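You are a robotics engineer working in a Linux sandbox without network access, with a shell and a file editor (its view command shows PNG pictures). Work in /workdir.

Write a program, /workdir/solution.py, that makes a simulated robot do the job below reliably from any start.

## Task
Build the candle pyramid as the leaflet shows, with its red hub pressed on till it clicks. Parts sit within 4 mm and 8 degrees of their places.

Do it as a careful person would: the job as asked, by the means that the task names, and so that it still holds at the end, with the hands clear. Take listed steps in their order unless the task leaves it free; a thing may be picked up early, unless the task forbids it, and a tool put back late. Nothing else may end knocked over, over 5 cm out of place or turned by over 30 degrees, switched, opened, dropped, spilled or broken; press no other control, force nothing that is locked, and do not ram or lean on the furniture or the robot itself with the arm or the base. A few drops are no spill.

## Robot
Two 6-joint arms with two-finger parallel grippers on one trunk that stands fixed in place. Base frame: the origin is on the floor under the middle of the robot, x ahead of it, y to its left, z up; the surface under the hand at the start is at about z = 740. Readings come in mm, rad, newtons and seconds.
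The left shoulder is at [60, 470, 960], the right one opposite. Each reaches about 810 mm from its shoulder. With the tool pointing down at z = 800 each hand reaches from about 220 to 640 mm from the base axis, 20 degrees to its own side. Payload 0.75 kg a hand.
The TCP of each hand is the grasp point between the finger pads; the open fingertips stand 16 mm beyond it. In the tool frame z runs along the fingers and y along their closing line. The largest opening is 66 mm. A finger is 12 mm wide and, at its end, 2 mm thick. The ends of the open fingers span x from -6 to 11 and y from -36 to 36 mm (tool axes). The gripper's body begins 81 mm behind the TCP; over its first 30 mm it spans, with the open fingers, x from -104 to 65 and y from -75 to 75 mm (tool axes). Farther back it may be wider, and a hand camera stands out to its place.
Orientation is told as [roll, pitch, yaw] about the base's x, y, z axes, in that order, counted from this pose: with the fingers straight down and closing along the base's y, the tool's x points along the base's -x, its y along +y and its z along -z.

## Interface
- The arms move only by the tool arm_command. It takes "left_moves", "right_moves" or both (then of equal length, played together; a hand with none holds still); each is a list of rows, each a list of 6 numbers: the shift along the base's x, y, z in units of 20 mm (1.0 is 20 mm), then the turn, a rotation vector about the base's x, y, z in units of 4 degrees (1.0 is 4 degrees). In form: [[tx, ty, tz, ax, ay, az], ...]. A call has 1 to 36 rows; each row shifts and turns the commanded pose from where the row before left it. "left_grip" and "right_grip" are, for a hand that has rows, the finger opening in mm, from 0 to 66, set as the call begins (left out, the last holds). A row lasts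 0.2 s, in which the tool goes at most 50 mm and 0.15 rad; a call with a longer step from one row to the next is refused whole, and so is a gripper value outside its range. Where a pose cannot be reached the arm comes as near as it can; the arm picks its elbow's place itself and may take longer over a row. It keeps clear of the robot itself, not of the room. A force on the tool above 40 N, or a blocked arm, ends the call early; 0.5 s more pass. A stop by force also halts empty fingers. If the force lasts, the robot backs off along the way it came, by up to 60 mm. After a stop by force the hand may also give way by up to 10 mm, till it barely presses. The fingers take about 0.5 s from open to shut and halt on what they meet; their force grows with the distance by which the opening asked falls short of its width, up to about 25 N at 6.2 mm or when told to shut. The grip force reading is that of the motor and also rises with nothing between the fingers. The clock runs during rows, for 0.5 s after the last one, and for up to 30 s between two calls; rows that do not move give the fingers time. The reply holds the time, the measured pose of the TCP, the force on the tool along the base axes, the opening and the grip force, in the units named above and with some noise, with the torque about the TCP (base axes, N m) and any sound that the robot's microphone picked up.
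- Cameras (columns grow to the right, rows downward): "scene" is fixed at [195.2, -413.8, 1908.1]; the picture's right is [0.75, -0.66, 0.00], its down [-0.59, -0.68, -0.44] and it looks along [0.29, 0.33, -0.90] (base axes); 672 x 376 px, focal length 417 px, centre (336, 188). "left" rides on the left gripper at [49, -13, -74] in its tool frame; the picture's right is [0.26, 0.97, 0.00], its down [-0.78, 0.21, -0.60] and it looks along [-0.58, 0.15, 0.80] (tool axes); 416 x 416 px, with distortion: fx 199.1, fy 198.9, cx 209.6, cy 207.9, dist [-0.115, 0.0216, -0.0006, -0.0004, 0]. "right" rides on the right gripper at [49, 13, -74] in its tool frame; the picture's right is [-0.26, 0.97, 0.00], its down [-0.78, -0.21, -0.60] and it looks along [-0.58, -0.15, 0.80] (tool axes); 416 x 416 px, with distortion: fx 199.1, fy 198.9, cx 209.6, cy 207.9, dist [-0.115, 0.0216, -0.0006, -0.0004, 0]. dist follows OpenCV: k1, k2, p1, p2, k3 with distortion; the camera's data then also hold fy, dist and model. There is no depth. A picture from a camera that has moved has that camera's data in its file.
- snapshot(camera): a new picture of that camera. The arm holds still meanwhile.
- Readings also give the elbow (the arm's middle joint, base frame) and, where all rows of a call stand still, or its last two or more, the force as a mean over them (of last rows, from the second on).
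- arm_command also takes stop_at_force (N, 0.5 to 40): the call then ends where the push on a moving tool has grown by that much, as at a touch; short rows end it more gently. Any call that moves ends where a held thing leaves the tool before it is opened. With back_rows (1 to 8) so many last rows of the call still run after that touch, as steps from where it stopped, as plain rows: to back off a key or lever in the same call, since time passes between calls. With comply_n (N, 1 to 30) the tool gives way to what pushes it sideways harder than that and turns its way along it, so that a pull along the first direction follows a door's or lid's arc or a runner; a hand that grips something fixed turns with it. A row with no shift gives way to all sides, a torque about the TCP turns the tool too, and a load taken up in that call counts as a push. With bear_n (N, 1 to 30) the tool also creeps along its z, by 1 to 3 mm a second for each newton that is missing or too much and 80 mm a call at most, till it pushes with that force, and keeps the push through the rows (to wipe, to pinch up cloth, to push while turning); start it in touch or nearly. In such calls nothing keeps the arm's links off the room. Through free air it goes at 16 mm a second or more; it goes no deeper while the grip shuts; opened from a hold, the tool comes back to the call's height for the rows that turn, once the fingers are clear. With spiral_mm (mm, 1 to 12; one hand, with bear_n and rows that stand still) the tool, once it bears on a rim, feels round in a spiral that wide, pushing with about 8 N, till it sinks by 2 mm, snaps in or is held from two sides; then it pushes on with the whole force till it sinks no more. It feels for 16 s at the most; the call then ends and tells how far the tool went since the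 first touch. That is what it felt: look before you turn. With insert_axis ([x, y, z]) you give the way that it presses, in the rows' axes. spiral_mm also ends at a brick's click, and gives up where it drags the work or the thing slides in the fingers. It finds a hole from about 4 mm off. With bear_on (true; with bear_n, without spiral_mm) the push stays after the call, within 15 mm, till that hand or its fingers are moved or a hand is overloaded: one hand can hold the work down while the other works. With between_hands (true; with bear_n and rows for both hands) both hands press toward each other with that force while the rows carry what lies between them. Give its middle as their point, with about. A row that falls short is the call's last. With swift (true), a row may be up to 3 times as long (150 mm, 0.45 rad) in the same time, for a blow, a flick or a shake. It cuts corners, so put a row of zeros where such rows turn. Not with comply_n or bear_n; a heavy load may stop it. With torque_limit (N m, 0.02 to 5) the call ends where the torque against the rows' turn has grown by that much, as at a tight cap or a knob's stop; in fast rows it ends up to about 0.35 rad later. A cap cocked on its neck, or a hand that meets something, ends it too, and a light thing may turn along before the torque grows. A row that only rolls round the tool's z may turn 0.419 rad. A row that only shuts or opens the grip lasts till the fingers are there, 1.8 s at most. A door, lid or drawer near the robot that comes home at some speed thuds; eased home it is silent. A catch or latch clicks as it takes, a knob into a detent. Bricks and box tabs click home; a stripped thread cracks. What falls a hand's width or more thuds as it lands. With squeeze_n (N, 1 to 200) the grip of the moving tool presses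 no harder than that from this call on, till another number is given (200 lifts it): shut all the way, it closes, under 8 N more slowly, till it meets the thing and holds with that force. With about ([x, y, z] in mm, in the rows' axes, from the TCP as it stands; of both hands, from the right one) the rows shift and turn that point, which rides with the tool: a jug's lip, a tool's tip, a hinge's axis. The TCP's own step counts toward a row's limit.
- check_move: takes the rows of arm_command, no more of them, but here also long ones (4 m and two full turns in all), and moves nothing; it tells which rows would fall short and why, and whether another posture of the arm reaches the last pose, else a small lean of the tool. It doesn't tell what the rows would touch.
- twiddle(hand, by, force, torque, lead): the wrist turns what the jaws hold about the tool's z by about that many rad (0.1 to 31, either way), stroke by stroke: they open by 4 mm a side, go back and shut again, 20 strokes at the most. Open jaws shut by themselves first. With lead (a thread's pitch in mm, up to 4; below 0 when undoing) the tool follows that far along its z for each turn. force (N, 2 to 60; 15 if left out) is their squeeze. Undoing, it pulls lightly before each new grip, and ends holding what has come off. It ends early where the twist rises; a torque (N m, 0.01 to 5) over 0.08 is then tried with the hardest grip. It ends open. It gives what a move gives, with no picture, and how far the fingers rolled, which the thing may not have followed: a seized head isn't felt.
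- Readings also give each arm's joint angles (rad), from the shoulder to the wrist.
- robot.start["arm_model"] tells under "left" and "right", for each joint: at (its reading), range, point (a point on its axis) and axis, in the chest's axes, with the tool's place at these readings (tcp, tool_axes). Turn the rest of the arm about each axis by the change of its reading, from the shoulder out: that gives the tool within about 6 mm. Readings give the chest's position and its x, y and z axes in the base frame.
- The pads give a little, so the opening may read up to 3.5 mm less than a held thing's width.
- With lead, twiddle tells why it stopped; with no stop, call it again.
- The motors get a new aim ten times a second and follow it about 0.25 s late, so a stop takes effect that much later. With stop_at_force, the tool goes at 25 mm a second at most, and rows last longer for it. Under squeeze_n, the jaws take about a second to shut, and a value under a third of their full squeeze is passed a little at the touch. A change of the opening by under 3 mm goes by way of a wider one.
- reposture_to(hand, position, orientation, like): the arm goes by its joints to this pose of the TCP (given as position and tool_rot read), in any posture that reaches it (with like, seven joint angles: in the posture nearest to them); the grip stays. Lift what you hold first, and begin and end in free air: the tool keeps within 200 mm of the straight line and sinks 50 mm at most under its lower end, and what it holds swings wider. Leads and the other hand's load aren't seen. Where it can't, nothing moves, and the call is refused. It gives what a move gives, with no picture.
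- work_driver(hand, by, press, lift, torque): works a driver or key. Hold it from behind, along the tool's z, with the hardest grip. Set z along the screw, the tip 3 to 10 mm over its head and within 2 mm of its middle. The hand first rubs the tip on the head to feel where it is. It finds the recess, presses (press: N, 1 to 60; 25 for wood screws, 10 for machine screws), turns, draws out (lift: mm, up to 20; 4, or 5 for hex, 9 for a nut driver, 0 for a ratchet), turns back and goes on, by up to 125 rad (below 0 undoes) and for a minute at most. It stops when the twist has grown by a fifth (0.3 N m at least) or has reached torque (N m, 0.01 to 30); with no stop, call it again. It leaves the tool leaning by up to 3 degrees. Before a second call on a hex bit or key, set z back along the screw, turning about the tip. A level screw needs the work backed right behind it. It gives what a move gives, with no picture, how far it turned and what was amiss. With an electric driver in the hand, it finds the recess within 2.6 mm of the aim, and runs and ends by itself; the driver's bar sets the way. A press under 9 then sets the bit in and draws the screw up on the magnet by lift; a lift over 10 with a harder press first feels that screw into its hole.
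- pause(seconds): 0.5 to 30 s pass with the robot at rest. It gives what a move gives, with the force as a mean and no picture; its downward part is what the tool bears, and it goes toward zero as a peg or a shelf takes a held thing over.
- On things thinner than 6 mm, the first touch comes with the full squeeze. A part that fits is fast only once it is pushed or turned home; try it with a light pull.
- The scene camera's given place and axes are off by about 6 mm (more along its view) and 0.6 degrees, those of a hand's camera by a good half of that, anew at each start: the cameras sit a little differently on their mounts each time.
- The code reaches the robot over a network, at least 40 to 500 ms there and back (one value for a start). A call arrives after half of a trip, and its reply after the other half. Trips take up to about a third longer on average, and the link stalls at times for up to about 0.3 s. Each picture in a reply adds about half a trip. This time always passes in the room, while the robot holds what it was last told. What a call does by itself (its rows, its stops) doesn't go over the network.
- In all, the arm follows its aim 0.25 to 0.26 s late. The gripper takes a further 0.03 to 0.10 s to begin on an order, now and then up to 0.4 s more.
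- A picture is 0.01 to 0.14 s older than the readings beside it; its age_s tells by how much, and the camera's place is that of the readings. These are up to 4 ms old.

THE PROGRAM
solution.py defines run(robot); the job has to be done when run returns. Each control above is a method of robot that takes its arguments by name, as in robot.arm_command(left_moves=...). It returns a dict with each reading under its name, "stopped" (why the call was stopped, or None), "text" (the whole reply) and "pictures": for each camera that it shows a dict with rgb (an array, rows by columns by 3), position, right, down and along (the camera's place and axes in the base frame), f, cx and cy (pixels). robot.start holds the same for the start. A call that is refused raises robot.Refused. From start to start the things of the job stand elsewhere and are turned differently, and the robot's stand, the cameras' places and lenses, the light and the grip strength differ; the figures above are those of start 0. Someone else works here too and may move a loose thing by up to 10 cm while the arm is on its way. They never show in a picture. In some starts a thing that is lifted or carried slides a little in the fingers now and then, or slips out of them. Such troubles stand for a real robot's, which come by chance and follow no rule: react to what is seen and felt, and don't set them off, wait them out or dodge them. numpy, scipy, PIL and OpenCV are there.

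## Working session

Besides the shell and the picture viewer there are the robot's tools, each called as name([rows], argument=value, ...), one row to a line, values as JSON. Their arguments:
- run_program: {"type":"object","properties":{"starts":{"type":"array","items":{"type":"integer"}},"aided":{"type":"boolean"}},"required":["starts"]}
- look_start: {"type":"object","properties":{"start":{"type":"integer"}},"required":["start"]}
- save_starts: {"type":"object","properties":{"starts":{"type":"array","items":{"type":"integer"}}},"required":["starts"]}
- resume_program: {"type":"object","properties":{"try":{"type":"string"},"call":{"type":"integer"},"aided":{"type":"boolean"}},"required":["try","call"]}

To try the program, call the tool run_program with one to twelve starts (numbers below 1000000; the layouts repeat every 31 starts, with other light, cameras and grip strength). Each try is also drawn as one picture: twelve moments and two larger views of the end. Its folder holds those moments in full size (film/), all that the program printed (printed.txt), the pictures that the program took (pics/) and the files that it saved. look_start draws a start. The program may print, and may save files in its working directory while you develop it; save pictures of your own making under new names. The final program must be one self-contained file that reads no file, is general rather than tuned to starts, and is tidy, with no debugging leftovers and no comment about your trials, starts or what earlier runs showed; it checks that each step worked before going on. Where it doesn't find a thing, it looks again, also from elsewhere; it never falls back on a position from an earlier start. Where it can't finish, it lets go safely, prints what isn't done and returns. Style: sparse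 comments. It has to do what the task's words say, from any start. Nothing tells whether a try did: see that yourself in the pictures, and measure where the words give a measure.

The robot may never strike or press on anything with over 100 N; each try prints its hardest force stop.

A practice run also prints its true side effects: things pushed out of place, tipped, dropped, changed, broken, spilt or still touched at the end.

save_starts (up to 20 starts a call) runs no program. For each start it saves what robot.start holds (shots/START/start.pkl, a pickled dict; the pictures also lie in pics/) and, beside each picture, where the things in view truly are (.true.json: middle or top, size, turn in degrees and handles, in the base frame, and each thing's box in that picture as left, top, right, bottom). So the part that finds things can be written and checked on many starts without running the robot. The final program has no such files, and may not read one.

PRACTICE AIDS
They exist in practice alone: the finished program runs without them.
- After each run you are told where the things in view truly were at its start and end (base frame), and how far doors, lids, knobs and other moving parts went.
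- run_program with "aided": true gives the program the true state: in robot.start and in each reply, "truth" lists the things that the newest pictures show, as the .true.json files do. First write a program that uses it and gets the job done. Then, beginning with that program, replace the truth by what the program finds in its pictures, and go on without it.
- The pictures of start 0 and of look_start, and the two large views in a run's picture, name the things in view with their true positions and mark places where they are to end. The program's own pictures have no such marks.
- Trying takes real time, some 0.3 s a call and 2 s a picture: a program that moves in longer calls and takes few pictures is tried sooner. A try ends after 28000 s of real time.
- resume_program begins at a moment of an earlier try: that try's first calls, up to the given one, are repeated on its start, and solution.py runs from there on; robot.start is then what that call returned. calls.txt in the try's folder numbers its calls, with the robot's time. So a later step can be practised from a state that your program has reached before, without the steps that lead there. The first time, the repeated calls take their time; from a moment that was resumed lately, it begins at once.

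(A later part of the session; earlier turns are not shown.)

```bash
cd /workdir && cat src/h_motion.py
```

```text
# ---------------------------------------------------------------- moving

JOINT_COST = vec(450, 450, 350, 170, 200, 130)
OPEN = 66


class Trouble(Exception):
    """A step that did not work and has to be tried in another way."""


def within_limits(q):
    return ((q > JOINT_LOW) & (q < JOINT_HIGH)).all(-1)


def combinations(*values):
    return [a.ravel() for a in np.meshgrid(*values, indexing="ij")]


def joint_line(a, b, step):
    count = int(norm((b - a) * JOINT_COST) / step) + 1
    return a + (b - a) * np.arange(1, count + 1)[:, None] / count


class Mover(Eyes):
    def __init__(self, robot):
        super().__init__(robot)
        self.random = np.random.default_rng(0)
        self.last = robot.start
        self.floor, self.heard = TABLE_Z, ""
        self.unrest = 0.0
        self.table = np.zeros((1, 3))

    def other(self, arm):
        return self.arms[OTHER[arm.name]]

    def call(self, control, **arguments):
        self.last = getattr(self.robot, control)(**arguments)
        self.heard += str(self.last.get("heard") or "")
        for arm in self.arms.values():
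            arm.read(self.last)
        return self.last

    def check_holds(self):
        for arm in self.arms.values():
            body = arm.held
            if body and arm.width < min(0.4 * PARTS[body.kind].thickness, 4):
                arm.held = None
                self.lose(body)
                raise Trouble(f"the {body.kind} slipped out")

    def look(self, name, bodies=None):
        pic = self.develop(name, self.robot.snapshot(camera=name)["pictures"][name])
        self.study(pic, bodies)
        return pic

    def distances(self, points, far, ignore):
        """How far each point is from the things and the robot's stand, exact up to its own limit."""
        solids = [(body.shape, body.pose) for body in self.bodies if body.shape and body not in ignore]
        low, high = points.min(0) - 100, points.max(0) + 100
        for shape, pose in solids + [(STAND, Pose())]:
            centre = pose(shape.centre)
            if norm(centre - np.clip(centre, low, high)) < shape.radius:
                d = points - centre
                near = np.flatnonzero(np.einsum("ij,ij->i", d, d) < np.maximum(shape.radius + far, 0) ** 2)
                far[near] = shape.distance(pose.local(points[near]), far[near])
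        return far

    def clearance(self, arm, q, width=None, load=None, ignore=(), cap=40.0, partner=True, fine=False):
        """For each row of joint angles, the room between this arm and everything else, up to a cap.

        For fine work the fingertips' room counts several times, since their place is known best.
        """
        if load is None and arm.held:
            load = arm.held.shape, arm.held.local
        centres, radii = arm.balls(q, arm.width if width is None else width, load)
        points, radii = centres.reshape(-1, 3), np.tile(radii, len(q))
        other = self.other(arm)
        far = self.distances(points, np.minimum(points[:, 2] - self.floor, cap + radii), [*ignore, arm.held, partner or other.held])
        if partner:
            low, high = points.min(0) - 100, points.max(0) + 100
            theirs, sizes = other.balls(other.q[None], other.width)
            for centre, size in zip(theirs[0][sizes > 5], sizes[sizes > 5] + 20):
                if norm(centre - np.clip(centre, low, high)) < size:
                    d = points - centre
                    far = np.minimum(far, np.sqrt(np.einsum("ij,ij->i", d, d)) - size)
        return ((far - radii) * (np.maximum(7 / radii, 1) if fine else 1)).reshape(len(q), -1).min(1)

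    def play(self, arm, path, free=True, settle=1, **options):
        """Runs one arm along a path of joint readings; tells whether it ran to the end."""
        start = arm.settled()
        rows = [row.tolist() for row in arm.rows(path)] + [[0] * 6] * settle
        for first in range(0, len(rows), 36):
            reply = self.call("arm_command", **{arm.name + "_moves": rows[first:first + 36]}, **options)
            if reply["stopped"] or "out of reach" in reply["text"]:
                arm.aim, arm.way = arm.q + arm.sag, np.zeros(6)
                arm.command = arm.read_pose(arm.aim)
                arm.lead_cov[:, 0, 0] += 0.01 ** 2
                self.check_holds()
                return False
        self.check_holds()
        if free:
            arm.learn_lead(start)
        return True

    def grip(self, arm, width, **options):
        return self.call("arm_command", **{arm.name + "_moves": [[0] * 6], arm.name + "_grip": float(width)}, **options)

    def line(self, arm, goal, step):
        """Joint readings along the straight way to a pose."""
        start = arm.pose_at(arm.settled())
        twist = start.twist_to(goal)
        count = int(max(norm(twist[:3]), 250 * norm(twist[3:])) / step) + 1
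        path = np.array([arm.solve(start.moved(twist * k / count)) for k in range(1, count + 1)])
        if (np.abs(np.diff([arm.q, *path], axis=0)) > 1).any() or (path[:, 2] < 0.3).any():
            raise Trouble("out of reach")
        return path

    def slide(self, arm, goal, step=20, **options):
        return self.play(arm, self.line(arm, goal, step), **options)

    def reach(self, arm, goal, tolerance=0.8, point=(0, 0, 0), step=15, weights=vec(1, 1, 1)):
        """Slides to a pose and corrects until a point of the tool is there."""
        for k in range(7):
            if norm((arm.pose(point) - goal(point)) * weights) < tolerance * (1 + 0.15 * k) and norm(rotvec(arm.pose.R @ goal.R.T)) < DEG:
                break
            if not self.slide(arm, goal, step):
                raise Trouble("the arm was stopped")

    def lower(self, arm, goal, step, wobble=0.0):
        """Slides into contact; the wrist may circle meanwhile to work a peg into its hole."""
        path = self.line(arm, goal, step)
        phase = np.arange(len(path)) * 1.1
        size = wobble / HAND * np.minimum(np.arange(len(path))[::-1] / 3, 1)
        sideways = size * np.sin(phase) / np.sin(path[:, 4])
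        path[:, 3:] += np.column_stack([sideways, size * np.cos(phase), -sideways * np.cos(path[:, 4])])
        return self.play(arm, path, free=False)

    def relax(self, arm):
        """Takes the strain out of an arm that presses on something."""
        arm.aim, arm.way = arm.q + arm.sag, np.zeros(6)
        self.play(arm, [arm.q], free=False, settle=0)

    def route(self, arm, goal, margin=25):
        """Corners of a free way through joint space: out of the clutter at both ends, and over it between them."""
        ends = np.array([arm.q, goal])
        room, tools = self.clearance(arm, ends), arm.pose_at(ends)

        def free(*corners):
            q = np.vstack([joint_line(a, b, 15) for a, b in zip(corners, corners[1:])])
            steps = norm((q[:, None] - ends) * JOINT_COST, axis=2)
            need = np.minimum((np.minimum(room * 0.7, room) - 1 + 0.04 * steps).min(1), margin)
            floor = np.minimum((tools.p[:, 2] - 15 + 0.08 * steps).min(1), TABLE_Z + 170)
            return (arm.pose_at(q).p[:, 2] >= floor).all() and (self.clearance(arm, q, cap=margin + 1) >= need).all()

        if free(*ends):
            return [goal]
        sides = []
        for end, tool in zip(ends, tools):
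            back, home, away = (unit(way * (1, 1, 0)) for way in (-tool.R[:, 2], arm.shoulder - tool.p, tool.p - self.base.pose.p))
            outs = [arm.solve(tool.shifted(EZ * up + far * way)) for up, far, way in (
                (70, 0, back), (50, 45, back), (10, 50, back), (30, 0, back), (140, 0, back), (60, 100, back),
                (40, 70, home), (100, 120, home), (30, 50, away), (110, 80, away), (15, 30, away))]
            sides.append([[end, out] for out in outs if within_limits(out) and np.abs(out - end).max() < 1 and free(end, out)] + [[end]])
        for attempt in range(200):
            mine, theirs = sides[attempt % 2], sides[1 - attempt % 2]
            if attempt < 8:
                way, step = mine[0], vec(0, -0.18, 0, 0, 0, 0) * (attempt // 2)
            else:
                way = mine[self.random.integers(len(mine))]
                step = ((arm.ready - way[-1]) * self.random.uniform(-0.2, 1) + self.random.normal(0, 0.2, 6)) * self.random.uniform(0.2, 1)
            corner = np.clip(way[-1] + step, JOINT_LOW, JOINT_HIGH)
            if free(way[-1], corner):
                mine.append(way + [corner])
                for other in (theirs[-1], min(theirs, key=lambda other: norm((other[-1] - corner) * JOINT_COST))):
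                    if free(corner, other[-1]):
                        way = (mine[-1] + other[::-1])[::1 - 2 * (attempt % 2)]
                        for k in range(len(way) - 2, 0, -1):
                            if free(way[k - 1], way[k + 1]):
                                del way[k]
                        return way[1:]
        return None

    def travel(self, arm, goal, **options):
        """Goes to a posture; the other arm makes way if need be."""
        other = self.other(arm)
        (mine,), sizes = arm.balls(goal[None], OPEN)
        (theirs,), their_sizes = other.balls(other.q[None], OPEN)
        corners = (norm(mine[:, None] - theirs, axis=2) - sizes[:, None] - their_sizes).min() > 70 and self.route(arm, goal)
        if not corners:
            self.park(other)
            corners = self.route(arm, goal)
        self.follow(arm, corners, **options)

    def follow(self, arm, corners, **options):
        if not corners:
            raise Trouble("no free way")
        path = [arm.q]
        for corner in corners:
            path += [*joint_line(path[-1], corner, 42), corner]
        if not self.play(arm, np.array(path[1:]), **options):
            raise Trouble("the arm was stopped")

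    def park(self, arm):
        """Takes an arm to its rest; the other one goes first if it is in the way."""
        if np.abs(arm.q - arm.ready).max() > 0.1:
            other, corners = self.other(arm), self.route(arm, arm.ready)
            if not corners:
                self.follow(other, self.route(other, other.ready))
            self.follow(arm, corners or self.route(arm, arm.ready))

    def viewpoints(self, arm, target, distances, slopes, azimuths=np.arange(0, 360, 15) * DEG):
        """Joint angles at which the hand's camera faces a point, with the distance and direction of each view."""
        distance, slope, azimuth, roll = combinations(distances, slopes, azimuths, np.arange(-180, 180, 30) * DEG)
        sight = unit(vec(-0.22, 0, 1))
        R = tool_axes(azimuth, np.pi / 2 - slope, roll)
        direction = R[..., 2]
        R = R @ turn_onto(sight, EZ)
        q = arm.solve(Pose(target - direction * distance[:, None] - R @ arm.camera.local.p, R))
        ok = within_limits(q)
        return q[ok], distance[ok], direction[ok]

    def travel_to_best(self, arm, q, cost, room=30):
        """Goes to the cheapest of these postures that is free and can be got to."""
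        q = q[np.argsort(cost + norm((q - arm.q) * JOINT_COST, axis=1) / 1500)[:600]]
        for first in range(0, len(q), 50):
            batch = q[first:first + 50]
            for goal in batch[self.clearance(arm, batch, OPEN) > room][:2]:
                corners = self.route(arm, goal)
                if corners:
                    return self.follow(arm, corners, **{arm.name + "_grip": OPEN})
        raise Trouble("no place for the camera")

    def view(self, arm, target, distance, slope, azimuth=None):
        """Takes the hand's camera as near to the given view as it can get."""
        q, distances, directions = self.viewpoints(arm, target, distance * vec(1, 1.3, 1.7, 2.3), slope + vec(0, -15, 15, -30, 30) * DEG)
        cost = np.log(distances / distance) * 1.5 + np.abs(np.arcsin(-directions[:, 2]) - slope)
        if azimuth is not None:
            cost += np.abs(wrap(np.arctan2(directions[:, 1], directions[:, 0]) - azimuth)) * np.cos(slope)
        self.travel_to_best(arm, q, cost)

    def in_sight(self, arm, q, points):
        """How well the hand's camera sees each point from each posture, from 0 to 1."""
        cameras = arm.pose_at(q) * arm.camera.local
        local = cameras.inv()(points)
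        rays = points - cameras.p[:, None]
        x, y, z = np.moveaxis(arm.pose_at(q).inv()(points) - arm.camera.local.p, -1, 0)
        below_fingers = x > -0.5 * z
        over_stand = rays[..., 2] * (STAND_EDGE[0] - cameras.p[:, :1]) > rays[..., 0] * (STAND_EDGE[1] - cameras.p[:, 2:])
        framed = np.abs(local[..., :2]).max(-1) < local[..., 2]
        return (below_fingers & framed & (over_stand | (cameras.p[:, :1] > STAND_EDGE[0]))) * np.clip(2.6 - norm(rays, axis=2) / 220, 0, 1)

    def search(self, bodies, views):
        """Takes pictures from one place after another until these bodies are surely known."""
        grid = np.column_stack(combinations(np.arange(200, 740, 40.0), np.arange(-700, 600, 40.0), [TABLE_Z + 20]))
        need = np.ones(len(grid))
        kinds = [kind for kind in COUNTS if any(body.kind == kind for body in bodies)]
        for count in range(views):
            unsure = [body for body in bodies if not body.sure]
            if not unsure:
                break
            self.floor = max([TABLE_Z] + [rest.top for rest in RESTS for body in unsure if body.lost and rest.kind == body.kind != "leaflet"])
            weight = need * (0.02 + any(body.lost for body in unsure))
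            for body in unsure:
                for clue in [body] if body.shape else [rack for rack in self.of_kind("rack") if rack.shape is RACKS.get(body.kind, False)]:
                    spread = 100 if body.lost else 30
                    weight += need ** 0.3 * 3 * np.exp(-0.5 * (norm(grid - clue.pose(clue.shape.centre), axis=1) / spread) ** 2)
            options = []
            for arm in self.arms.values():
                if not arm.held:
                    targets = grid[self.random.choice(len(grid), 12, p=weight ** 2 / (weight ** 2).sum())]
                    q = np.vstack([self.viewpoints(arm, target, vec(300, 400), vec(50, 70) * DEG)[0] for target in targets])
                    q = self.random.permutation(q)[:500]
                    q = q[(arm.pose_at(q).p[:, 2] > self.floor + 50) & (arm.pose_at(q).p[:, 1] * arm.sign < 0)]
                    if len(q):
                        options.append((arm, q, -2 * np.log(self.in_sight(arm, q, grid) @ weight + 1e-3)))
            try:
                arm, q, cost = min(options, key=lambda option: option[2].min())
                self.travel_to_best(arm, q, cost)
                need *= 1 - 0.75 * self.in_sight(arm, arm.q[None], grid)[0]
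                self.discover(self.look(arm.name), kinds)
            except (Trouble, ValueError):
                self.floor = TABLE_Z
                for arm in self.arms.values():
                    self.park(arm)
        self.floor = TABLE_Z

    def survey(self):
        """Finds all things: the large ones from the scene camera, then the rest from the hands' cameras."""
        self.floor = max(rest.top for rest in RESTS if rest.kind != "leaflet")
        for name, arm in self.arms.items():
            self.study(self.develop(name, self.robot.start["pictures"][name]))
            self.play(arm, [arm.q - vec(0, 0.12, 0, 0, 0, 0)])
            self.park(arm)
        self.discover(self.look("scene"), LANDMARKS)
        for arm in self.arms.values():
            self.view(arm, vec(450, -50, TABLE_Z) if self.base.lost else self.base.pose.p, 350, 60 * DEG)
            self.discover(self.look(arm.name))
            self.park(arm)
        self.search(self.of_kind("base", "leaflet", *STEPS), 9)
        self.search(self.bodies, 2)
        if not all(body.sure for body in self.of_kind(*STEPS)):
            self.thorough = True
            self.search(self.of_kind(*STEPS), 8)
        self.place_racks()
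        known = [body.pose(body.shape.corners)[:, :2] for body in self.bodies if body.sure]
        if known:
            self.table = ConvexHull(np.vstack(known)).equations

    def place_racks(self):
        """A row of pillars or candles tells where its rack is, even where little of the rack shows."""
        for kind, middle in ROW_MIDDLES.items():
            row = sorted((body.pose.p * (1, 1, 0) for body in self.of_kind(kind) if body.sure), key=lambda p: -p[1])
            if len(row) == 3 and abs(norm(row[2] - row[0]) - 90) < 8:
                pose = Pose(row[1] + EZ * TABLE_Z, rot_z(heading(row[2] - row[0]))) * Pose((-middle, 0, 0))
                rack = min(self.of_kind("rack"), key=lambda rack: rack.trust - (rack.shape is RACKS[kind]) - 2 * (norm(rack.pose.p - pose.p) < 70))
                if rack.lost or rack.shape is not RACKS[kind] or norm(rack.pose.p - pose.p) > 12:
                    self.log("rack placed", kind, rack.pose.p.round(), pose.p.round(), rack.trust)  #DEV
                    rack.put(None, pose, variances((5, 5, 1), (0.3, 0.3, 2)))
                    rack.shape, rack.trust = RACKS[kind], 0.4
```

```bash
cd /workdir && cat src/g_world.py; head -c 2500 /tmp/fa_10.txt; echo; grep -n "down\|trying" /tmp/fa_10.txt | head -20
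```

```text
# ---------------------------------------------------------------- seeing

STEPS = ("turntable", "tree", "pillar", "yoke", "candle", "hub", "vane")
ROTOR = ("turntable", "tree", "hub", "vane")


class Body(Node):
    """A thing on the table, in a hand or on the pyramid.  Once lost it stays an obstacle until it is found again."""

    def __init__(self, known, kind):
        super().__init__(known, Pose(), variances(1, 1))
        self.kind, self.shape, self.seat = kind, None, None
        self.trust, self.failures = -0.1, 0

    @property
    def lost(self):
        return self.trust < 0 or isinstance(self.parent, Body) and self.parent.lost

    @property
    def sure(self):
        return self.trust > 0.25 or self.parent is not None


class Eyes:
    """Keeps the filter in step with the robot's readings and pictures."""

    def __init__(self, robot):
        self.robot, self.known = robot, Filter()
        self.arms = {name: Arm(self.known, name, robot.start) for name in HANDS}
        told = Picture("scene", robot.start["pictures"]["scene"]).told
        turn = in_axes(told.R)
        self.cameras = {name: arm.camera for name, arm in self.arms.items()}
        self.cameras["scene"] = Node(self.known, told, turn @ variances((6, 6, 12), 0.6) @ turn.T)
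        self.whites = {name: [] for name in self.cameras}
        self.bodies = [Body(self.known, kind) for kind, count in COUNTS.items() for _ in range(count)]
        self.base, self.hub, self.rotor = self.of_kind("base", "hub", "turntable")
        self.thorough = False

    def of_kind(self, *kinds):
        return [body for body in self.bodies if body.kind in kinds]

    def seated(self, *kinds):
        return [body for body in self.of_kind(*kinds) if body.seat]

    def sway(self, degrees, turn, lean=(0, 0)):
        """Allows for the rotor having turned, and having leaned over together with the yoke and the pillars."""
        slopes = np.zeros((len(self.known.cov), 2))
        for body in self.seated("turntable", "pillar", "yoke") if self.seated("yoke") else [self.rotor]:
            slopes[body.index] = np.vstack([-skew(150 * EZ), 0 * np.eye(3)] if body.kind == "yoke" else [0 * np.eye(3), np.eye(3)])[:, :2]
            body.correct(slopes[body.index] @ lean)
            body.loosen(variances((0.3, 0.3, 0.1), 0.3) * degrees ** 2)
        self.known.cov += slopes @ slopes.T * (degrees * DEG) ** 2
        self.rotor.loosen(variances(0, (0, 0, turn)))

    def upright(self, pose):
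        """Where something on the rotor would be if the rotor did not lean."""
        rotor = self.rotor.local
        return self.base.pose * Pose((0, 0, rotor.p[2]), turn_onto(rotor.R[:, 2], EZ) @ rotor.R) * self.rotor.pose.inv() * pose

    def wheel_turn(self, pic):
        """The turn of the rotor that best lays the seated vanes on the cream in a picture."""
        blades = np.vstack([vane.pose([(x, 0, 4.8) for x in (65, 80, 95)]) for vane in self.seated("vane")])
        angles = np.arange(-120, 121, 2) * DEG
        points = (self.rotor.pose * Pose(R=rot_z(angles)))(self.rotor.pose.local(blades))
        score = pic.lookup(pic.chance(CREAM) + 0.6 * pic.chance(BLACK), points, 0.6).sum(1) / 3
        return angles[(np.convolve(score, np.ones(5) / 5, "same") - 0.35 * np.abs(angles)).argmax()]

    def scene(self, viewer, first=None, without=()):
        """The solids that a camera may see, led by one node's."""
        nodes = [body for body in self.bodies if not body.lost and body not in without] + list(self.arms.values())
        nodes = [first] * bool(first) + [node for node in nodes if node is not first]
        return ([(node.shape, node.pose) for node in nodes] + [(STAND, Pose())]
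                + [solid for arm in self.arms.values() for solid in arm.solids(viewer)])

    def develop(self, name, data):
        pic = Picture(name, data)
        pic.pose = self.cameras[name].pose
        white = pic.table_colour()
        if white is not None:
            self.whites[name].append(white)
        if self.whites[name]:
            pic.white = np.median(self.whites[name], 0)
        pic.fits = {}
        return pic

    def fit(self, pic, node, slack):
        return Fit(pic, self.scene(pic.name, node), 0, self.known.spread(self.cameras[pic.name], node) + slack)

    def retrace(self, pic, body, fit, gain):
        """Tries whether a body that fits poorly has slid in the fingers, turned with the rotor or been nudged."""
        mover, tries, slack = body, [body.local], variances((6, 6, 2), (3, 3, 6))
        if isinstance(body.parent, Arm):
            tries += [body.local * Pose((0, 0, way * d)) for d in (4, 9, 15) for way in (-1, 1)]
            tries += [Pose(PAD, rot_y(way * a * DEG)) * Pose(-PAD) * body.local for a in (8, 18, 30) for way in (-1, 1)]
            slack = variances(1.5, 3)
        elif body.seat:
            mover, slack = self.rotor, variances((4, 4, 0.8) if body.pose.p[2] > TABLE_Z + 150 else 0.8, (1, 1, 3))
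            angles = [0, self.wheel_turn(pic)] if self.seated("vane") else vec(6, -6, 13, -13, 21, -21, 30, -30, 40, -40) * DEG
            tries = [mover.local * Pose(R=rot_z(angle)) for angle in angles]
        start = best = mover.local
        first, bar = fit, max(fit.support + gain, 0.62)
        for mover.local in tries:
            other = self.fit(pic, body, slack)
            if other.support > bar and other.count > max(0.7 * first.count, 30):
                fit, best, bar = other, mover.local, other.support + 0.02
        mover.local = best
        if fit is not first:
            if mover is self.rotor:
                self.sway(1.5, 6)
            else:
                mover.loosen(slack)
            self.log("retraced", body.kind, start.twist_to(best), body.pose.twist_to(fit.pose), first.count, first.support, bar)  #DEV
        return fit

    def measure(self, pic, node, slack=variances(0.7, 0.7), at_work=False):
        """Fits a body or a hand's fingers to the picture and, if the outline is borne out, learns from it."""
        camera = self.cameras[pic.name]
        fit = self.fit(pic, node, slack)
        if at_work and fit.count > 35:
            limit, gain = (0.68, 0.1) if node.seat and node.kind in ("turntable", "hub") else (0.48, 0.2)
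            if fit.support < limit:
                fit = self.retrace(pic, node, fit, gain)
        pic.fits[node], fit.good, fit.bad = fit, fit.support > 0.52, fit.count > 25 and fit.support < 0.33
        if fit.good:
            spread = self.known.spread(camera, node)
            gap = node.pose.twist_to(fit.pose)
            fit.surprise = gap @ np.linalg.solve(np.eye(6) + fit.weight @ (spread + variances(0.3, 0.2)), fit.weight @ gap)
            if fit.surprise > 25 and isinstance(node, Body):
                node.loosen(variances(3, 3))
            self.known.update(camera, node, fit)
            pic.pose = camera.pose
        return fit

    def study(self, pic, bodies=None):
        """Measures the bodies in view, the large ones first, and notes those that are not where they were."""
        if pic.name in self.arms and len(self.whites[pic.name]) < 6:
            self.measure(pic, self.arms[pic.name], variances(0.2, 0.05))
        ranked = []
        for body in self.bodies if bodies is None else bodies:
            if body.shape:
                local = pic.pose.local(body.pose(body.shape.centre))
                size = pic.f[0] * body.shape.radius / norm(local)
                if local[2] + body.shape.radius > 0.5 * norm(local) and size > 14:
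                    ranked.append((body.lost, body.kind in ("leaflet", "rack"), -size, len(ranked), body))
        for *_, body in sorted(ranked):
            if COUNTS[body.kind] > 1 and np.trace(self.known.spread(self.cameras[pic.name], body)[:2, :2]) > 16 ** 2:
                continue
            fit = self.measure(pic, body, at_work=body.kind in ROTOR if body.seat else bodies is not None or body is self.base)
            if not body.parent and (pic.name in self.arms or not 0.25 < fit.support < 0.62):
                body.trust = np.clip(body.trust + fit.evidence, -0.1, 0.8)
            elif body.seat and body.parent in pic.fits and pic.fits[body.parent].good:
                body.trust = np.clip(body.trust + 0.3 * fit.good - 0.3 * fit.bad, -0.1, 0.8)

    def lose(self, body):
        """Notes that a body is no longer where it was, but probably near."""
        if body.parent:
            body.put(None, Pose((*body.pose.p[:2], TABLE_Z), body.pose.R), variances(1, 1))
        body.trust, body.seat, self.thorough = -0.1, None, True
        self.log("lost", body.kind, body.pose.p.round())  #DEV

    def host(self, kind):
        return self.of_kind(PARTS[kind].host)[0]

    def free_seats(self, kind):
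        return [seat for seat in PARTS[kind].seats if all(body.seat is not seat for body in self.bodies)]

    def check_seats(self, pic):
        """Looks whether a lost part has dropped into a seat."""
        for body in self.bodies:
            if body.shape and body.lost and not body.parent and body.kind in STEPS and (self.host(body.kind).seat or PARTS[body.kind].host == "base"):
                host, before = self.host(body.kind), body.local
                for seat in self.free_seats(body.kind):
                    body.put(host, seat, variances(1.5, 2))
                    if self.measure(pic, body).evidence > 0.08:
                        body.seat, body.trust = seat, 0.4
                        break
                else:
                    body.put(None, before, variances(1, 1))

    def discover(self, pic, kinds=COUNTS):
        """Looks all over a picture for bodies that are lost, or that fit better than those not yet sure."""
        camera, drawn = self.cameras[pic.name], None
        self.check_seats(pic)
        for kind in kinds:
            unsure = [body for body in self.of_kind(kind) if not body.sure]
            if not unsure:
                continue
            poor = [body for body in unsure if body in pic.fits and pic.fits[body].count > 20 and pic.fits[body].support < 0.75]
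            rests = [rest for rest in RESTS if rest.kind == kind and (self.thorough or not rest.rare)]
            slopes, seen_from = camera.slopes(), pic.pose
            scene = self.scene(pic.name, without=poor)
            if drawn != poor:
                owners, drawn = pic.owners(scene), poor
            for fit in detect(pic, scene, owners, rests, len(unsure), slopes @ self.known.cov @ slopes.T):
                pose = camera.pose * seen_from.inv() * fit.pose
                gaps = {body: norm(body.pose(body.shape.centre) - pose(fit.rest.shape.centre)) if body.shape else 150 for body in unsure}
                body = min(unsure, key=lambda body: body.trust + gaps[body] / 1e4 - 2 * (gaps[body] < 25))
                if fit.evidence > body.trust or body in poor and fit.support > pic.fits[body].support + 0.1:
                    unsure.remove(body)
                    drawn = None
                    if body is self.base:
                        pose = min((pose * Pose(R=rot_z(k * 120 * DEG)) for k in range(3)), key=lambda pose: norm(pose.R - body.pose.R))
                    level_pose = Pose((*pose.p[:2], fit.start.p[2]), turn_onto(pose.R @ fit.start.R[2], EZ) @ pose.R)
                    body.put(None, level_pose, fit.rest.cov + variances((60, 60, 0), (0, 0, 20)))
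                    body.shape, body.trust = fit.rest.shape, fit.evidence
                    fit.pose, fit.good = pose, True
                    self.known.update(camera, body, fit)
                    pic.pose, pic.fits[body] = camera.pose, fit
2 site [501.  11. 740.] 3.09 [(0.9, array([430., -10.]))]
5 at grip [ 0.  0.  0. -0. -0. -0.]
7 closed 15 [ 0.  0.  0. -0. -0. -0.]
8 lifted 15 [0. 0. 0. 0. 0. 0.]
8 put down base 1.45 [430. -10. 740.] 0.0
14 site [430. -10. 740.] 0.92 []
14 turntable [(1.04, 'right', 0)]
14 take [ 537. -425.  740.] 24.62 grip [-4.  0. 82.] 35.0
17 at grip [ 0.  0.  0. -0. -0. -0.]
19 closed 13 [ 0.  0.  0. -0. -0. -0.]
20 lifted 13 [0. 0. 0. 0. 0. 0.]
31 sits turntable after 1 [ 0. -0. -3.] 0.0 0.4
31 tree [(1.49, 'left', -20), (0.95, 'left', 0), (0.88, 'left', 0)]
31 take [437. 442. 740.] 0.17 grip [ 3.  2. 18.] 45.0
35 at grip [ 0.  0.  0.  0. -0.  0.]
37 closed 27 [ 0.  0.  0.  0. -0.  0.]
38 lifted 27 [0. 0. 0. 0. 0. 0.]
47 sits tree after 1 [0.1 0.2 0.5] 0.03 0.4
47 tree [(1.57, 'left', -20), (1.03, 'left', 0)]
47 take [456. 251. 739.] 0.45 grip [ 1.  3. 18.] 45.0
50 at grip [ 0.  0.  0. -0. -0.  0.]
52 closed 27 [ 0.  0.  0. -0. -0.  0.]
53 lifted 27 [0. 0. 0. 0. 0. 0.]
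61 sits tree after 1 [0.04 0.1  0.42] 0.02 0.4
61 tree [(1.91, 'left', -20)]
70 turned right -20.0 [ -0.  -0.   0.  -0.  -0. -20.]
70 tree [(1.44, 'left', 0)]
70 take [334. 216. 739.] 0.15 grip [ 2. -3. 18.] 45.0
73 at grip [-0.  0. -0.  0.  0. -0.]
75 closed 27 [-0.  0. -0.  0.  0. -0.]
76 lifted 27 [0. 0. 0. 0. 0. 0.]
85 sits tree after 1 [0.06 0.09 0.42] 0.02 0.4
85 pillar [(1.05, 'right', 0), (0.82, 'right', 0), (1.05, 'right', 0)]
85 take [ 589. -323.  754.] 0.29 grip [ 1. -5. 65.] 45.0
88 at grip [ 0.  0.  0.  0. -0.  0.]
90 closed 13 [ 0.  0.  0.  0. -0.  0.]
92 lifted 13 [0. 0. 0. 0. 0. 0.]
103 sits pillar after 1 [ 0.06  0.08 -2.91] 0.02 0.4
103 pillar [(0.83, 'right', 0), (1.06, 'right', 0)]
103 take [ 585. -278.  754.] 0.14 grip [ -1.  -5. 100.] 45.0
106 at grip [ 0.  0.  0.  0. -0. -0.]
108 closed 13 [ 0.  0.  0.  0. -0. -0.]
110 lifted 13 [0. 0. 0. 0. 0. 0.]
119 sits pillar after 1 [ 0.27  0.02 -2.73] 0.04 0.4
119 pillar [(0.84, 'right', 0)]
119 take [ 580. -233.  754.] 0.18 grip [-2. -3. 64.] 30.0
122 at grip [ 0.    0.    0.   -0.01 -0.01  0.03]
124 closed 13 [ 0.    0.    0.   -0.01 -0.01  0.03]
126 lifted 13 [0. 0. 0. 0. 0. 0.]
135 sits pillar after 1 [ 0. -0. -3.] 0.0 0.4
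135 yoke [(0.83, 'right', 0)]
135 take [ 439. -206.  740.] 0.31 grip [-38. -22.   5.] 30.0
138 at grip [-0.  0.  0.  0.  0.  0.]
140 closed 12 [-0.  0.  0.  0.  0.  0.]
141 lifted 12 [0. 0. 0. 0. 0. 0.]
154 sits yoke after 1 [ 0. -0. -3.] 0.0 0.4
154 candle [(0.85, 'left', 0), (0.9, 'left', 0)]
154 take [340. 414. 
5:8 put down base 1.45 [430. -10. 740.] 0.0
109:297 put down vane 14.23 [435. 252. 753.] 75.0
114:310 put down vane 14.29 [413. 338. 753.] 75.0
119:323 put down vane 15.68 [419. 278. 753.] 75.0
124:335 put down vane 14.45 [456. 247. 753.] 75.0
129:347 put down vane 14.44 [453. 248. 753.] 75.0
134:360 put down vane 14.28 [446. 353. 753.] 75.0
139:373 put down vane 14.29 [455. 283. 753.] 75.0
144:386 put down vane 14.26 [434. 338. 753.] 75.0
149:399 put down vane 14.44 [462. 247. 753.] 75.0
154:412 put down vane 14.16 [433. 309. 753.] 75.0
156:10 Lba down Rtu Ltr Ltr T-20 Ltr Rpi Rpi Rpi Ryo Lca Rca Lca Lca Rhu Lva Lva Lva Lva down Lva down Lva down Lva down Lva down Lva down Lva down Lva down Lva down Lva down | base moved 74 calls 420 pics 295 t 1038 cpu 53
```

```bash
cd /workdir && cat src/f_detect.py; sed -n 85,115p /tmp/fa_10.txt; echo ------; grep -n "vane\|take\|shov\|trying" /tmp/fa_29.txt | sed -n 15,50p; echo -----; tail -30 /tmp/fa_11.txt
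```

```text
# ---------------------------------------------------------------- finding things

TABLE_AREA = vec(170, -780), vec(830, 660)


class Rest:
    """One way in which a kind of thing rests on the table, with a template to look for it."""

    def __init__(self, kind, shape, material, key, turn=None, lift=0.0, period=360, play=(0.3, 0.3), rare=False):
        self.kind, self.shape, self.material, self.period = kind, shape, material, period * DEG
        self.rare, self.on_table = rare, lift == 0
        R = np.eye(3) if turn is None else turn
        key = R @ vec(*key)
        self.pose = Pose((-key[0], -key[1], lift - (shape.corners @ R[2]).min()), R)
        self.cov = variances((7, 7, play[0]), (play[1], play[1], 10))
        self.height = TABLE_Z + self.pose.p[2] + key[2]
        self.top = TABLE_Z + self.pose(shape.corners)[:, 2].max()

    @functools.cache
    def template(self, slant):
        """Outline points, outward normals and materials, as seen from +x at this angle from above."""
        R = tool_axes(np.pi, slant)
        centre = self.pose(self.shape.centre)
        view = Picture("", dict(rgb=np.zeros((600, 600, 3)), f=1000, cx=300, cy=300, position=centre - 1000 * R[:, 2],
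                                right=R[:, 0], down=R[:, 1], along=R[:, 2]))
        outline = Outline(view, [(self.shape, self.pose)], 0)
        rim = np.flatnonzero(outline.outer == ANY)
        rim = rim[np.linspace(0, len(rim) - 1, 32).astype(int)]
        return self.pose(outline.points[rim]), outline.normals[rim] @ R[:, :2].T, outline.inner[rim]

    def match(self, pic, maps, spots, yaws, slant):
        """The best of these placings as rows (x, y, yaw, score)."""
        points, normals, materials = self.template(slant)
        probe = np.clip(self.shape.radius / 18, 4, 9)
        for stride, keep in ((4, 2500), (1, 400)):
            poses, score = Pose(spots, rot_z(yaws)), 0
            for m in set(materials[::stride]):
                some = np.flatnonzero(materials[::stride] == m) * stride
                inner, outer = (pic.lookup(maps(m), poses(points[some] + way * probe * normals[some]), 0.3) for way in (-1, 1))
                score = score + (inner - outer).sum(1) * stride / len(points)
            best = np.argsort(-score)[:keep]
            spots, yaws, score = spots[best], yaws[best], score[best]
        return np.column_stack([spots[:, :2], yaws, score])

    def candidates(self, pic, maps, count):
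        """The likeliest poses, given a map of each material."""
        v, u = np.nonzero(maps(self.material) > 0.5)
        spots = pic.on_plane(np.stack([u, v], 1), self.height)
        spots = spots[((spots[:, :2] > TABLE_AREA[0]) & (spots[:, :2] < TABLE_AREA[1])).all(1)]
        spots = spots[norm(spots - pic.pose.p, axis=1) < pic.f[0] * (2 + self.shape.radius / 80 + 2 * (pic.name == "scene"))]
        grain = 3.5 + self.shape.radius / 40
        spots = spots[np.unique((spots[:, 0] // grain) * 1000 + spots[:, 1] // grain, return_index=True)[1]] * (1, 1, 0) + EZ * TABLE_Z
        if not len(spots):
            return []
        if self.period:
            yaws = np.arange(-self.period / 2, self.period / 2, min(12 * DEG, 9 / self.shape.radius))
            rows = self.match(pic, maps, np.repeat(spots, len(yaws), 0), np.tile(yaws, len(spots)), 0.0)
        else:
            x, y, z = (pic.pose.p - spots).T
            slants = np.minimum(np.arctan2(np.hypot(x, y), z - self.shape.centre[2]) // 0.3, 3) * 0.3 + 0.15
            rows = np.vstack([self.match(pic, maps, spots[slants == s], np.arctan2(y, x)[slants == s], s) for s in set(slants)])
        found = []
        while len(found) < count and rows[:, 3].max() > 0.28:
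            x, y, yaw, score = rows[rows[:, 3].argmax()]
            found.append((score, self, Pose((x, y, TABLE_Z), rot_z(yaw)) * self.pose))
            alike = np.abs(wrap(rows[:, 2] - yaw, self.period or 1e-9)) < 0.7
            rows[alike & (norm(rows[:, :2] - (x, y), axis=1) < min(0.4 * self.shape.radius + 6, 25)), 3] = 0
        return found

    def phased(self, pic, pose):
        """Turns a round part about its axis until its holes and cups lie where the picture lacks its own colour."""
        if self.kind not in ("base", "turntable", "hub"):
            return pose
        marks = [piece.centre + 0.6 * (piece.corners() - piece.centre) for piece in self.shape.pieces if norm(piece.centre[:2]) > 10]
        turned = pose * Pose(R=rot_z(np.arange(0, 120, 3) * DEG))
        own = pic.chance(self.material) * np.minimum(pic.rgb.mean(2) / pic.white.mean(), 1).astype(np.float32)
        return turned[pic.lookup(own, turned(np.concatenate(marks)), 0.5).sum(1).argmin()]


RESTS = [
    Rest("base", BASE, WOOD, (0, 45, 20), period=0),
    Rest("leaflet", LEAFLET, PALE, (10, 0, 18), period=30, play=(1, 0.5)),
    Rest("yoke", YOKE, GREEN, (0, 10, 10), period=120),
    Rest("hub", HUB, RED, (0, 0, 28), period=0),
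    Rest("turntable", TURNTABLE, CREAM, (15, 0, 37), period=0, play=(0.5, 1)),
    Rest("turntable", TURNTABLE, CREAM, (0, 20, 37), rot_y(25 * DEG), play=(3, 5)),
    *[Rest("rack", shape, RACK, (0, 12, shape.corners[:, 2].max()), play=(1, 0.3)) for shape in RACKS.values()],
    Rest("pillar", PILLAR, CREAM, (0, 0, 115), lift=14, period=0, play=(0.7, 1)),
    Rest("tree", TREE, GREEN, (0, 0, 30), period=0, play=(2.5, 0.7)),
    Rest("tree", TREE, GREEN, (0, 0, 30), rot_y(103 * DEG), play=(1.5, 4)),
    Rest("candle", CANDLE, RED, (0, 0, 45), lift=4, period=0, play=(1.5, 1)),
    Rest("vane", VANE, CREAM, (80, 0, 4), rot_y(9 * DEG) @ rot_x(-35 * DEG), play=(1, 2)),
    Rest("vane", VANE, CREAM, (80, 0, 4), rot_y(2 * DEG), lift=7, play=(1, 2)),
    # After a fall: lying on the table, or propped on something.
    *[Rest(*thing, lift=lift, play=play, rare=True) for lift, play in ((0, (1, 3)), (13, (11, 10))) for thing in (
        ("turntable", TURNTABLE, CREAM, (0, 0, 37), rot_y(106.5 * DEG)),
        ("pillar", PILLAR, CREAM, (0, 0, 60), rot_y(90 * DEG)),
        ("candle", CANDLE, RED, (0, 0, 37), rot_y(90 * DEG)),
        ("hub", HUB, RED, (0, 0, 14), rot_y(90 * DEG)),
        ("vane", VANE, CREAM, (80, 0, 4), rot_x(30 * DEG)),
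        ("vane", VANE, CREAM, (80, 0, 4), rot_x(-75 * DEG)),
        ("vane", VANE, CREAM, (80, 0, 4), rot_y(4 * DEG) @ rot_x(145 * DEG)))],
    *[Rest(*thing, lift=13, play=(11, 10), rare=True) for thing in (
        ("tree", TREE, GREEN, (0, 0, 30), rot_y(103 * DEG)),
        ("yoke", YOKE, GREEN, (0, 10, 10)),
        ("vane", VANE, CREAM, (80, 0, 4), rot_x(-30 * DEG)))],
    Rest("candle", CANDLE, RED, (0, 0, 45), period=0, rare=True),
    Rest("hub", HUB, RED, (0, 0, 28), lift=13, period=0, play=(11, 10), rare=True),
]
COUNTS = dict(base=1, leaflet=1, yoke=1, hub=1, turntable=1, rack=3, pillar=3, tree=3, candle=3, vane=6)
LANDMARKS = ("base", "leaflet", "yoke", "hub", "turntable", "rack")


def detect(pic, scene, owners, rests, count, camera_cov):
    """Up to `count` fits of a kind of thing that the scene does not hold yet; `owners` is the scene's image."""
    @functools.cache
    def explained(material):
        alike = {BLACK, PALE, material, {WOOD: RACK, RACK: WOOD}.get(material)}
        return np.array([bool(shape.materials & alike) for shape, _ in scene] + [False])[owners]

    @functools.cache
    def maps(material):
        known = cv2.resize(explained(material).astype(np.float32), tuple(pic.size.tolist())) > 0.2
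        return cv2.GaussianBlur(np.where(known, np.float32(0.3), pic.chance(material)), (0, 0), 0.7)

    tried = sorted((c for rest in rests for c in rest.candidates(pic, maps, count + 1)), key=lambda c: -c[0])
    fits = []
    for score, rest, pose in tried[:2 * count + 2]:
        if score > 0.6 * tried[0][0]:
            arm = lever(pose.p - pic.pose.p)
            spread = rest.cov + arm @ camera_cov @ arm.T * np.diag(vec(0, 0, 1, 1, 1, 0))
            fit = Fit(pic, scene + [(rest.shape, rest.phased(pic, pose))], len(scene), spread)
            fit.rest, fit.start, fit.score = rest, pose, score
            fits.append(fit)
    found, taken = [], np.zeros(owners.shape, bool)
    for fit in sorted(fits, key=lambda fit: 0.1 * fit.rest.rare - fit.support - 0.3 * fit.score):
        if fit.evidence > 0.02 and len(found) < count:
            mask = pic.owners([(fit.rest.shape, fit.pose)]) == 0
            beside = np.array([shape is STAND for shape, _ in scene] + [True])[owners]
            around = (cv2.dilate(mask.astype(np.uint8), np.ones((5, 5))) > mask) & beside
            table = pic.chance(TABLE)[1::3, 1::3] * (owners < 0)
            on_table = fit.rest.kind != "rack" or (table[around].sum() > 0.6 * around.sum() and abs(fit.pose.p[1]) < 600)
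            if on_table and (mask & ~taken & ~explained(fit.rest.material)).sum() > 0.6 * mask.sum():
                taken |= mask
                found.append(fit)
    return found
227 lifted 62.5 [0. 0. 0. 0. 0. 0.]
237 sits hub after 1 [-0.3   0.11 -7.32] 0.1 0.4
237 vane [(2.67, 'left', 0), (2.91, 'left', 0), (1.29, 'left', 0), (1.36, 'left', 0)]
237 take [515. 225. 765.] 1.91 grip [3. 0. 5.] 45.0
240 at grip [ 0.  0.  0. -0. -0.  0.]
242 closed 8 [ 0.  0.  0. -0. -0.  0.]
244 lifted 8 [0. 0. 0. 0. 0. 0.]
255 sits vane after 1 [ 0. -0. -3.] 0.0 0.4
255 vane [(2.67, 'left', 0), (2.91, 'left', 0), (4.13, 'left', 40), (3.3, 'left', 0)]
255 take [513. 425. 764.] 2.47 grip [12.  0.  5.] 15.0
258 at grip [-0.  0.  0. -0.  0.  0.]
260 closed 8 [-0.  0.  0. -0.  0.  0.]
262 lifted 8 [0. 0. 0. 0. 0. 0.]
273 sits vane after 1 [ 0.01 -0.03 -3.26] 0.03 0.4
273 vane [(2.98, 'left', 0), (4.13, 'left', 40), (3.3, 'left', 0)]
273 take [513. 325. 764.] 2.2 grip [12.  0.  5.] 15.0
276 at grip [ 0.  0.  0.  0. -0.  0.]
278 closed 8 [ 0.  0.  0.  0. -0.  0.]
280 lifted 8 [0. 0. 0. 0. 0. 0.]
291 sits vane after 1 [ 0.06  0.09 -3.36] 0.04 0.4
291 vane []
294 at grip [ 0.  0.  0.  0. -0. -0.]
296 closed 8 [ 0.  0.  0.  0. -0. -0.]
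297 lifted 8 [0. 0. 0. 0. 0. 0.]
297 put down vane 14.23 [435. 252. 753.] 75.0
304 vane []
307 at grip [-0. -0.  0. -0. -0.  0.]
309 closed 8 [-0. -0.  0. -0. -0.  0.]
310 lifted 8 [0. 0. 0. 0. 0. 0.]
310 put down vane 14.29 [413. 338. 753.] 75.0
316 vane []
------
86:218 take [ 413. -575.  740.] 0.24 grip [ 2.  2. 11.] 30.0
91:236 vane [(2.55, 'left', 0), (3.05, 'left', 0), (1.78, 'left', 0), (2.1, 'left', 0)]
92:236 take [459.  62. 764.] 2.56 grip [3. 0. 5.] 45.0
96:255 sits vane after 1 [ 0. -0. -3.] 0.0 0.4
97:255 vane [(2.55, 'left', 0), (3.04, 'left', -20), (3.73, 'left', -40)]
98:255 take [459. 263. 765.] 1.13 grip [3. 0. 5.] 30.0
102:273 sits vane after 1 [ 0.07 -0.11 -3.04] 0.04 0.4
103:273 vane [(3.0, 'left', 0)]
104:273 take [635. 106. 756.] 35.4 grip [3. 0. 5.] 30.0
108:290 sits vane after 1 [ 0.08  0.1  -3.05] 0.04 0.4
109:290 vane []
113:296 put down vane 2.63 [375. 405. 756.] 36.0
114:303 vane [(3.21, 'left', 60), (3.34, 'left', -80), (4.94, 'left', -40)]
116:307 vane [(2.6, 'left', 0), (5.05, 'left', 0)]
117:307 take [375. 405. 756.] 36.0 grip [3. 0. 5.] 30.0
121:322 sits vane after 1 [ 0.07 -0.11 -3.04] 0.04 0.4
122:322 vane []
126:329 put down vane 14.47 [375. 302. 753.] 75.0
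127:336 vane []
131:342 put down vane 14.24 [388. 378. 753.] 75.0
132:348 vane []
136:354 put down vane 14.4 [381. 409. 753.] 75.0
137:360 vane []
141:366 put down vane 14.27 [397. 318. 753.] 75.0
142:372 vane []
146:378 put down vane 14.35 [390. 363. 753.] 75.0
147:384 vane []
151:390 put down vane 4.0 [361. 295. 756.] 36.0
152:396 vane [(4.62, 'left', 20)]
154:400 vane [(4.15, 'left', 0)]
155:400 take [361. 295. 756.] 36.01 grip [21.  0.  5.] 45.0
159:417 sits vane after 1 [-0.   -0.   -2.54] 0.04 0.4
160:417 vane []
164:423 put down vane 14.11 [388. 319. 753.] 75.0
165:429 vane []
169:435 put down vane 14.41 [373. 282. 753.] 75.0
-----
346 lifted 8 [0. 0. 0. 0. 0. 0.]
358 sits vane after 1 [ 0.01 -0.01 -3.01] 0.01 0.4
358 vane []
362 down [-0.4  0.4  0.4] [-0. -0.  0.]
363 shoved [-0.4  0.4  0.4] [-27.35 -70.91   0.  ] [-27.35 -70.91   0.  ]
364 lost vane [616. -51. 756.]
364 vane []
367 down [-0.4  0.4  0.4] [-0. -0.  0.]
368 shoved [-0.4  0.4  0.4] [ -8.06 -50.36   0.  ] [ -8.06 -50.36   0.  ]
369 lost vane [611. -86. 756.]
369 vane []
vane: out of reach; trying again
373 vane []
vane: out of reach; trying again
375 vane []
vane: out of reach; trying again
377 vane []
vane: out of reach; trying again
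379 vane []
vane: out of reach; trying again
381 vane []
vane: out of reach; trying again
383 vane []
vane: out of reach; trying again
385 vane []
vane: out of reach; trying again
387 vane []
vane: out of reach; trying again
Not in place: 1 x vane
11 Rtu Rtr Ltr T80 Ltr Rpi Rpi Rpi Ryo Lca Rca Lca Lca Rhu Lva Lva T-60 Lva Lva down T-60 Lva Lva down T-120 Lva SHOVEl SHOVEl | base moved 0 calls 392 pics 279 t 1092 cpu 48
```

```bash
cd /workdir && cat t40.py; diff src_bak2/i_plan.py src/i_plan.py | head -150; cat ed.py
```

```text
from fake import *
ims=[]
for n in sys.argv[1:]:
    M=world(n); ims.append(plan([(b.shape,b.pose) for b in M.bodies if b.shape],n))
sheet(ims,cols=2)
19,20c19,20
<     A hold is (point, finger depth beyond it, tilts of the tool, cost, roll about x).  Rolled holds are too rough for
<     seating a part and only serve to shift it.  `entry` is how far the part goes into its seat.
---
>     A hold is (point, finger depth beyond it, tilts of the tool, cost, roll about x).  Rolled holds serve to shift a
>     part that no plain hold gets at.  `entry` is how far the part goes into its seat.
36c36,37
<         self.grips, self.costs = grips[np.array(room) > 1], costs[np.array(room) > 1]
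---
>         free = np.array(room) > 1
>         self.grips, self.costs, self.plain = grips[free], costs[free], roll[free] == 0
54,55c55,57
<     vane=Part(VANE, 8, 19, 1, [((x, 0, 5), 0, range(-60, 61, 15), x / 25, 0) for x in (3, 14, 27)]
<               + [((23, 0, 4.6), 3, range(-50, 51, 25), 1, roll) for roll in (-165, -145, -120, -30, 20, 40, 60, 75)], "hub", SLOTS, 16.4))
---
>     vane=Part(VANE, 8, 19, 1, [((x, 0, 5), 0, range(-60, 61, 15), (x / 19) ** 2, 0) for x in (3, 12, 21)]
>               + [((x, 0, 4.6), 3, range(-48, 49, 12), 1 + abs(off) / 30, flat + off) for x in (15, 25) for flat in (0, 90, 180, 270)
>                  for off in (-30, -18, -6, 6, 18, 30)], "hub", SLOTS, 16.4))
58c60
< def strain(q):
---
> def strain(q, spare=0.0):
61c63,64
<     return np.where(within_limits(q), (np.maximum(1 - margin / vec(0.2, 0.2, 0.5, 0.4, 0.3, 0.4), 0) ** 2).sum(-1), np.inf)
---
>     cost = np.maximum(1 - margin / vec(0.2, 0.2, 0.6, 0.4, 0.3, 0.4), 0) ** 2 @ vec(1, 1, 2, 1, 1, 1)
>     return np.where((margin > -spare).all(-1), cost, np.inf)
69a73,74
>     turns = 0
> 
79c84,85
<         cost = np.where(wanted & (np.ptp(q, axis=0) < 0.9).all(-1), strain(q).max(0), np.inf)
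---
>         spare, least = (0.04, 1) if body is arm.held else (0, 3)
>         cost = np.where(wanted & (np.ptp(q, axis=0) < 0.9).all(-1), strain(q, spare).max(0), np.inf)
83c89
<             ok = np.isfinite(cost) & (room > 3)
---
>             ok = np.isfinite(cost) & (room > least)
87c93
<         cost = np.where(room > 3, cost + (1 - room / 12) ** 2, np.inf)
---
>         cost = np.where(room > least, cost + (1 - room / 12) ** 2, np.inf)
89c95
<         if ok.any() and any(vane.seat for vane in self.of_kind("vane")):
---
>         if ok.any() and self.seated("vane"):
111,112c117,122
<         return cheapest((costs.min() + 0.5 * body.failures, arm, body, grips[costs.argmin()])
<                         for arm in self.arms.values() for body in bodies for costs, grips in [self.takings(arm, body)])
---
>         for plain in (True, False):
>             best = cheapest((costs.min() + 0.5 * body.failures, arm, body, grips[costs.argmin()]) for arm in self.arms.values()
>                             for body in bodies for costs, grips in [self.takings(arm, body, None, PARTS[body.kind].plain == plain)])
>             if best:
>                 return best
>         return None
147c157
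<     def seatings(self, body, wanted, turning):
---
>     def seatings(self, body, wanted):
149,151c159,161
<         costs = {}
<         for angle in np.arange(-160, 181, 20) * DEG if turning else [0]:
<             effort = 0.4 * bool(angle) + 0.25 * abs(angle)
---
>         costs, tried = {}, set()
>         for angle in sorted(np.arange(-160, 181, 20) * DEG, key=abs) if self.can_turn(body.kind) else [0]:
>             effort = (0.4 + 0.6 * self.turns) * bool(angle) + 0.2 * abs(angle)
154c164,166
<                     if np.any(grips):
---
>                     direction = arm, round((heading(seat.p) + angle) / DEG) % 360
>                     if np.any(grips) and direction not in tried:
>                         tried.add(direction)
160c172
<         return kind == "tree" or kind == "vane" and len(self.free_seats(kind)) < len(SLOTS)
---
>         return kind == "tree" or kind == "vane" and bool(self.seated(kind))
162c174
<     def plan(self, kind, sources, turning):
---
>     def plan(self, kind, sources):
164c176
<         takings = {(arm, body): self.takings(arm, body) for arm in self.arms.values() for body in sources}
---
>         takings = {(arm, body): self.takings(arm, body, None, PARTS[kind].plain) for arm in self.arms.values() for body in sources}
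167c179
<         for (arm, seat, angle), setting in self.seatings(sources[0], wanted, turning).items():
---
>         for (arm, seat, angle), setting in self.seatings(sources[0], wanted).items():
174,188c186,213
<     def handle(self, angle):
<         """The best way to turn the rotor, by its column or later by a vane, as (cost, arm, body, grip)."""
<         options = []
<         for arm, body in itertools.product(self.arms.values(), [vane for vane in self.of_kind("vane") if vane.seat] or [self.rotor]):
<             if not arm.held:
<                 part = PARTS[body.kind]
<                 grips = part.turns[:, None] * part.grips
<                 cost = np.where(np.abs(grips.R[..., 2, 1]) < 0.1, part.costs - (body.kind == "vane") * grips.p[..., 0] / 12, np.inf)
<                 for share in (0, 0.5, 1.1):
<                     start = arm.solve(body.pose * grips)
<                     with self.supposing(angle * share):
<                         cost = cost + self.access(arm, body, body.pose * part.turns, part.grips, 0, np.isfinite(cost)) / 2
<                         cost[np.abs(arm.solve(body.pose * grips) - start).max(-1) > 2.2] = np.inf
<                 options.append((cost.min(), arm, body, grips[np.unravel_index(cost.argmin(), cost.shape)]))
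<         return cheapest(options)
---
>     def twisting(self, arm, angle):
>         """The best grip for turning the rotor by its column, as (cost, arm, grip)."""
>         rotor, part = self.rotor, PARTS["turntable"]
>         grips = part.turns[:, None] * part.grips
>         cost, start = np.broadcast_to(part.costs, grips.p.shape[:-1]), arm.solve(rotor.pose * grips)
>         for share in (0, 0.5, 1.1):
>             with self.supposing(angle * share):
>                 cost = cost + self.access(arm, rotor, rotor.pose * part.turns, part.grips, 0, np.isfinite(cost)) / 2
>                 cost[np.abs(arm.solve(rotor.pose * grips) - start).max(-1) > 2.2] = np.inf
>         return cost.min(), arm, grips[np.unravel_index(cost.argmin(), cost.shape)]
> 
>     def nudging(self, arm, angle):
>         """The best way for shut fingers to push a seated vane round, as (cost, arm, poses of the tool)."""
>         way = np.sign(angle)
>         gaps = [heading(vane.pose.R[:, 0]) - way * 30 * DEG for vane in self.seated("vane")]
>         gap, azimuth, tilt, roll = combinations(gaps, np.arange(-90, 91, 30) * DEG, vec(15, 30, 45) * DEG, np.arange(4) * np.pi / 2)
>         arcs = np.linspace(0, angle + way * 14 * DEG, 7)
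>         tools = Pose(self.hub.pose((0, 0, 33)) + 100 * level(gap + arcs[:, None]), tool_axes(azimuth, tilt, roll)) * Pose((-1, 0, 16))
>         stations = [(arcs[k], arm.solve(tools[k] * backed(back))) for k, back in ((0, 0), (6, 0), (2, 0), (4, 0), (0, 60), (6, 60))]
>         q = np.array([station for _, station in stations])
>         cost = np.where((np.ptp(q, axis=0) < 1.2).all(-1), strain(q).max(0) + norm((q[0] - arm.ready) * JOINT_COST, axis=-1) / 1000, np.inf)
>         room = np.full(len(cost), 12.0)
>         for arc, station in stations:
>             ok = np.isfinite(cost) & (room > 5)
>             with self.supposing(arc):
>                 room[ok] = np.minimum(room[ok], self.clearance(arm, station[ok], 0, False, (), 12, False) if ok.any() else 0)
>         cost = np.where(room > 5, cost + 2 * (1 - room / 12) ** 2 + self.random.random(len(cost)) * self.unrest, np.inf)
>         return cost.min(), arm, tools[:, cost.argmin()]
203c228
<             for (taker, _, _), costs in self.seatings(body, dict.fromkeys(needs, True), self.can_turn(body.kind)).items():
---
>             for (taker, _, _), costs in self.seatings(body, dict.fromkeys(needs, part.plain)).items():
214,215c239,240
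<                 tools = spots[:, None, None] * part.turns[::4, None] * part.grips
<                 cost += np.min([(strain(taker.solve(tools)) + need).min((1, 2), initial=20) for taker, need in needs.items()], 0)
---
>                 tools = spots[:, None, None] * part.turns[::4, None] * part.grips[part.plain]
>                 cost += np.min([(strain(taker.solve(tools)) + need[part.plain]).min((1, 2), initial=20) for taker, need in needs.items()], 0)
250,255c275,280
<     def dragging(self, body):
<         """A way to press on a flat part with shut fingers and draw it to where it can be taken, as (cost, arm, pose, shift)."""
<         x, azimuth, tilt, roll = combinations(np.arange(5, 106, 10.0), np.arange(-90, 91, 10) * DEG, np.arange(0, 71, 10) * DEG, (0, np.pi))
def sub(f,a,b):
    f='/workdir/'+f; s=open(f).read(); assert s.count(a)==1,(f,s.count(a),a); open(f,'w').write(s.replace(a,b))
```

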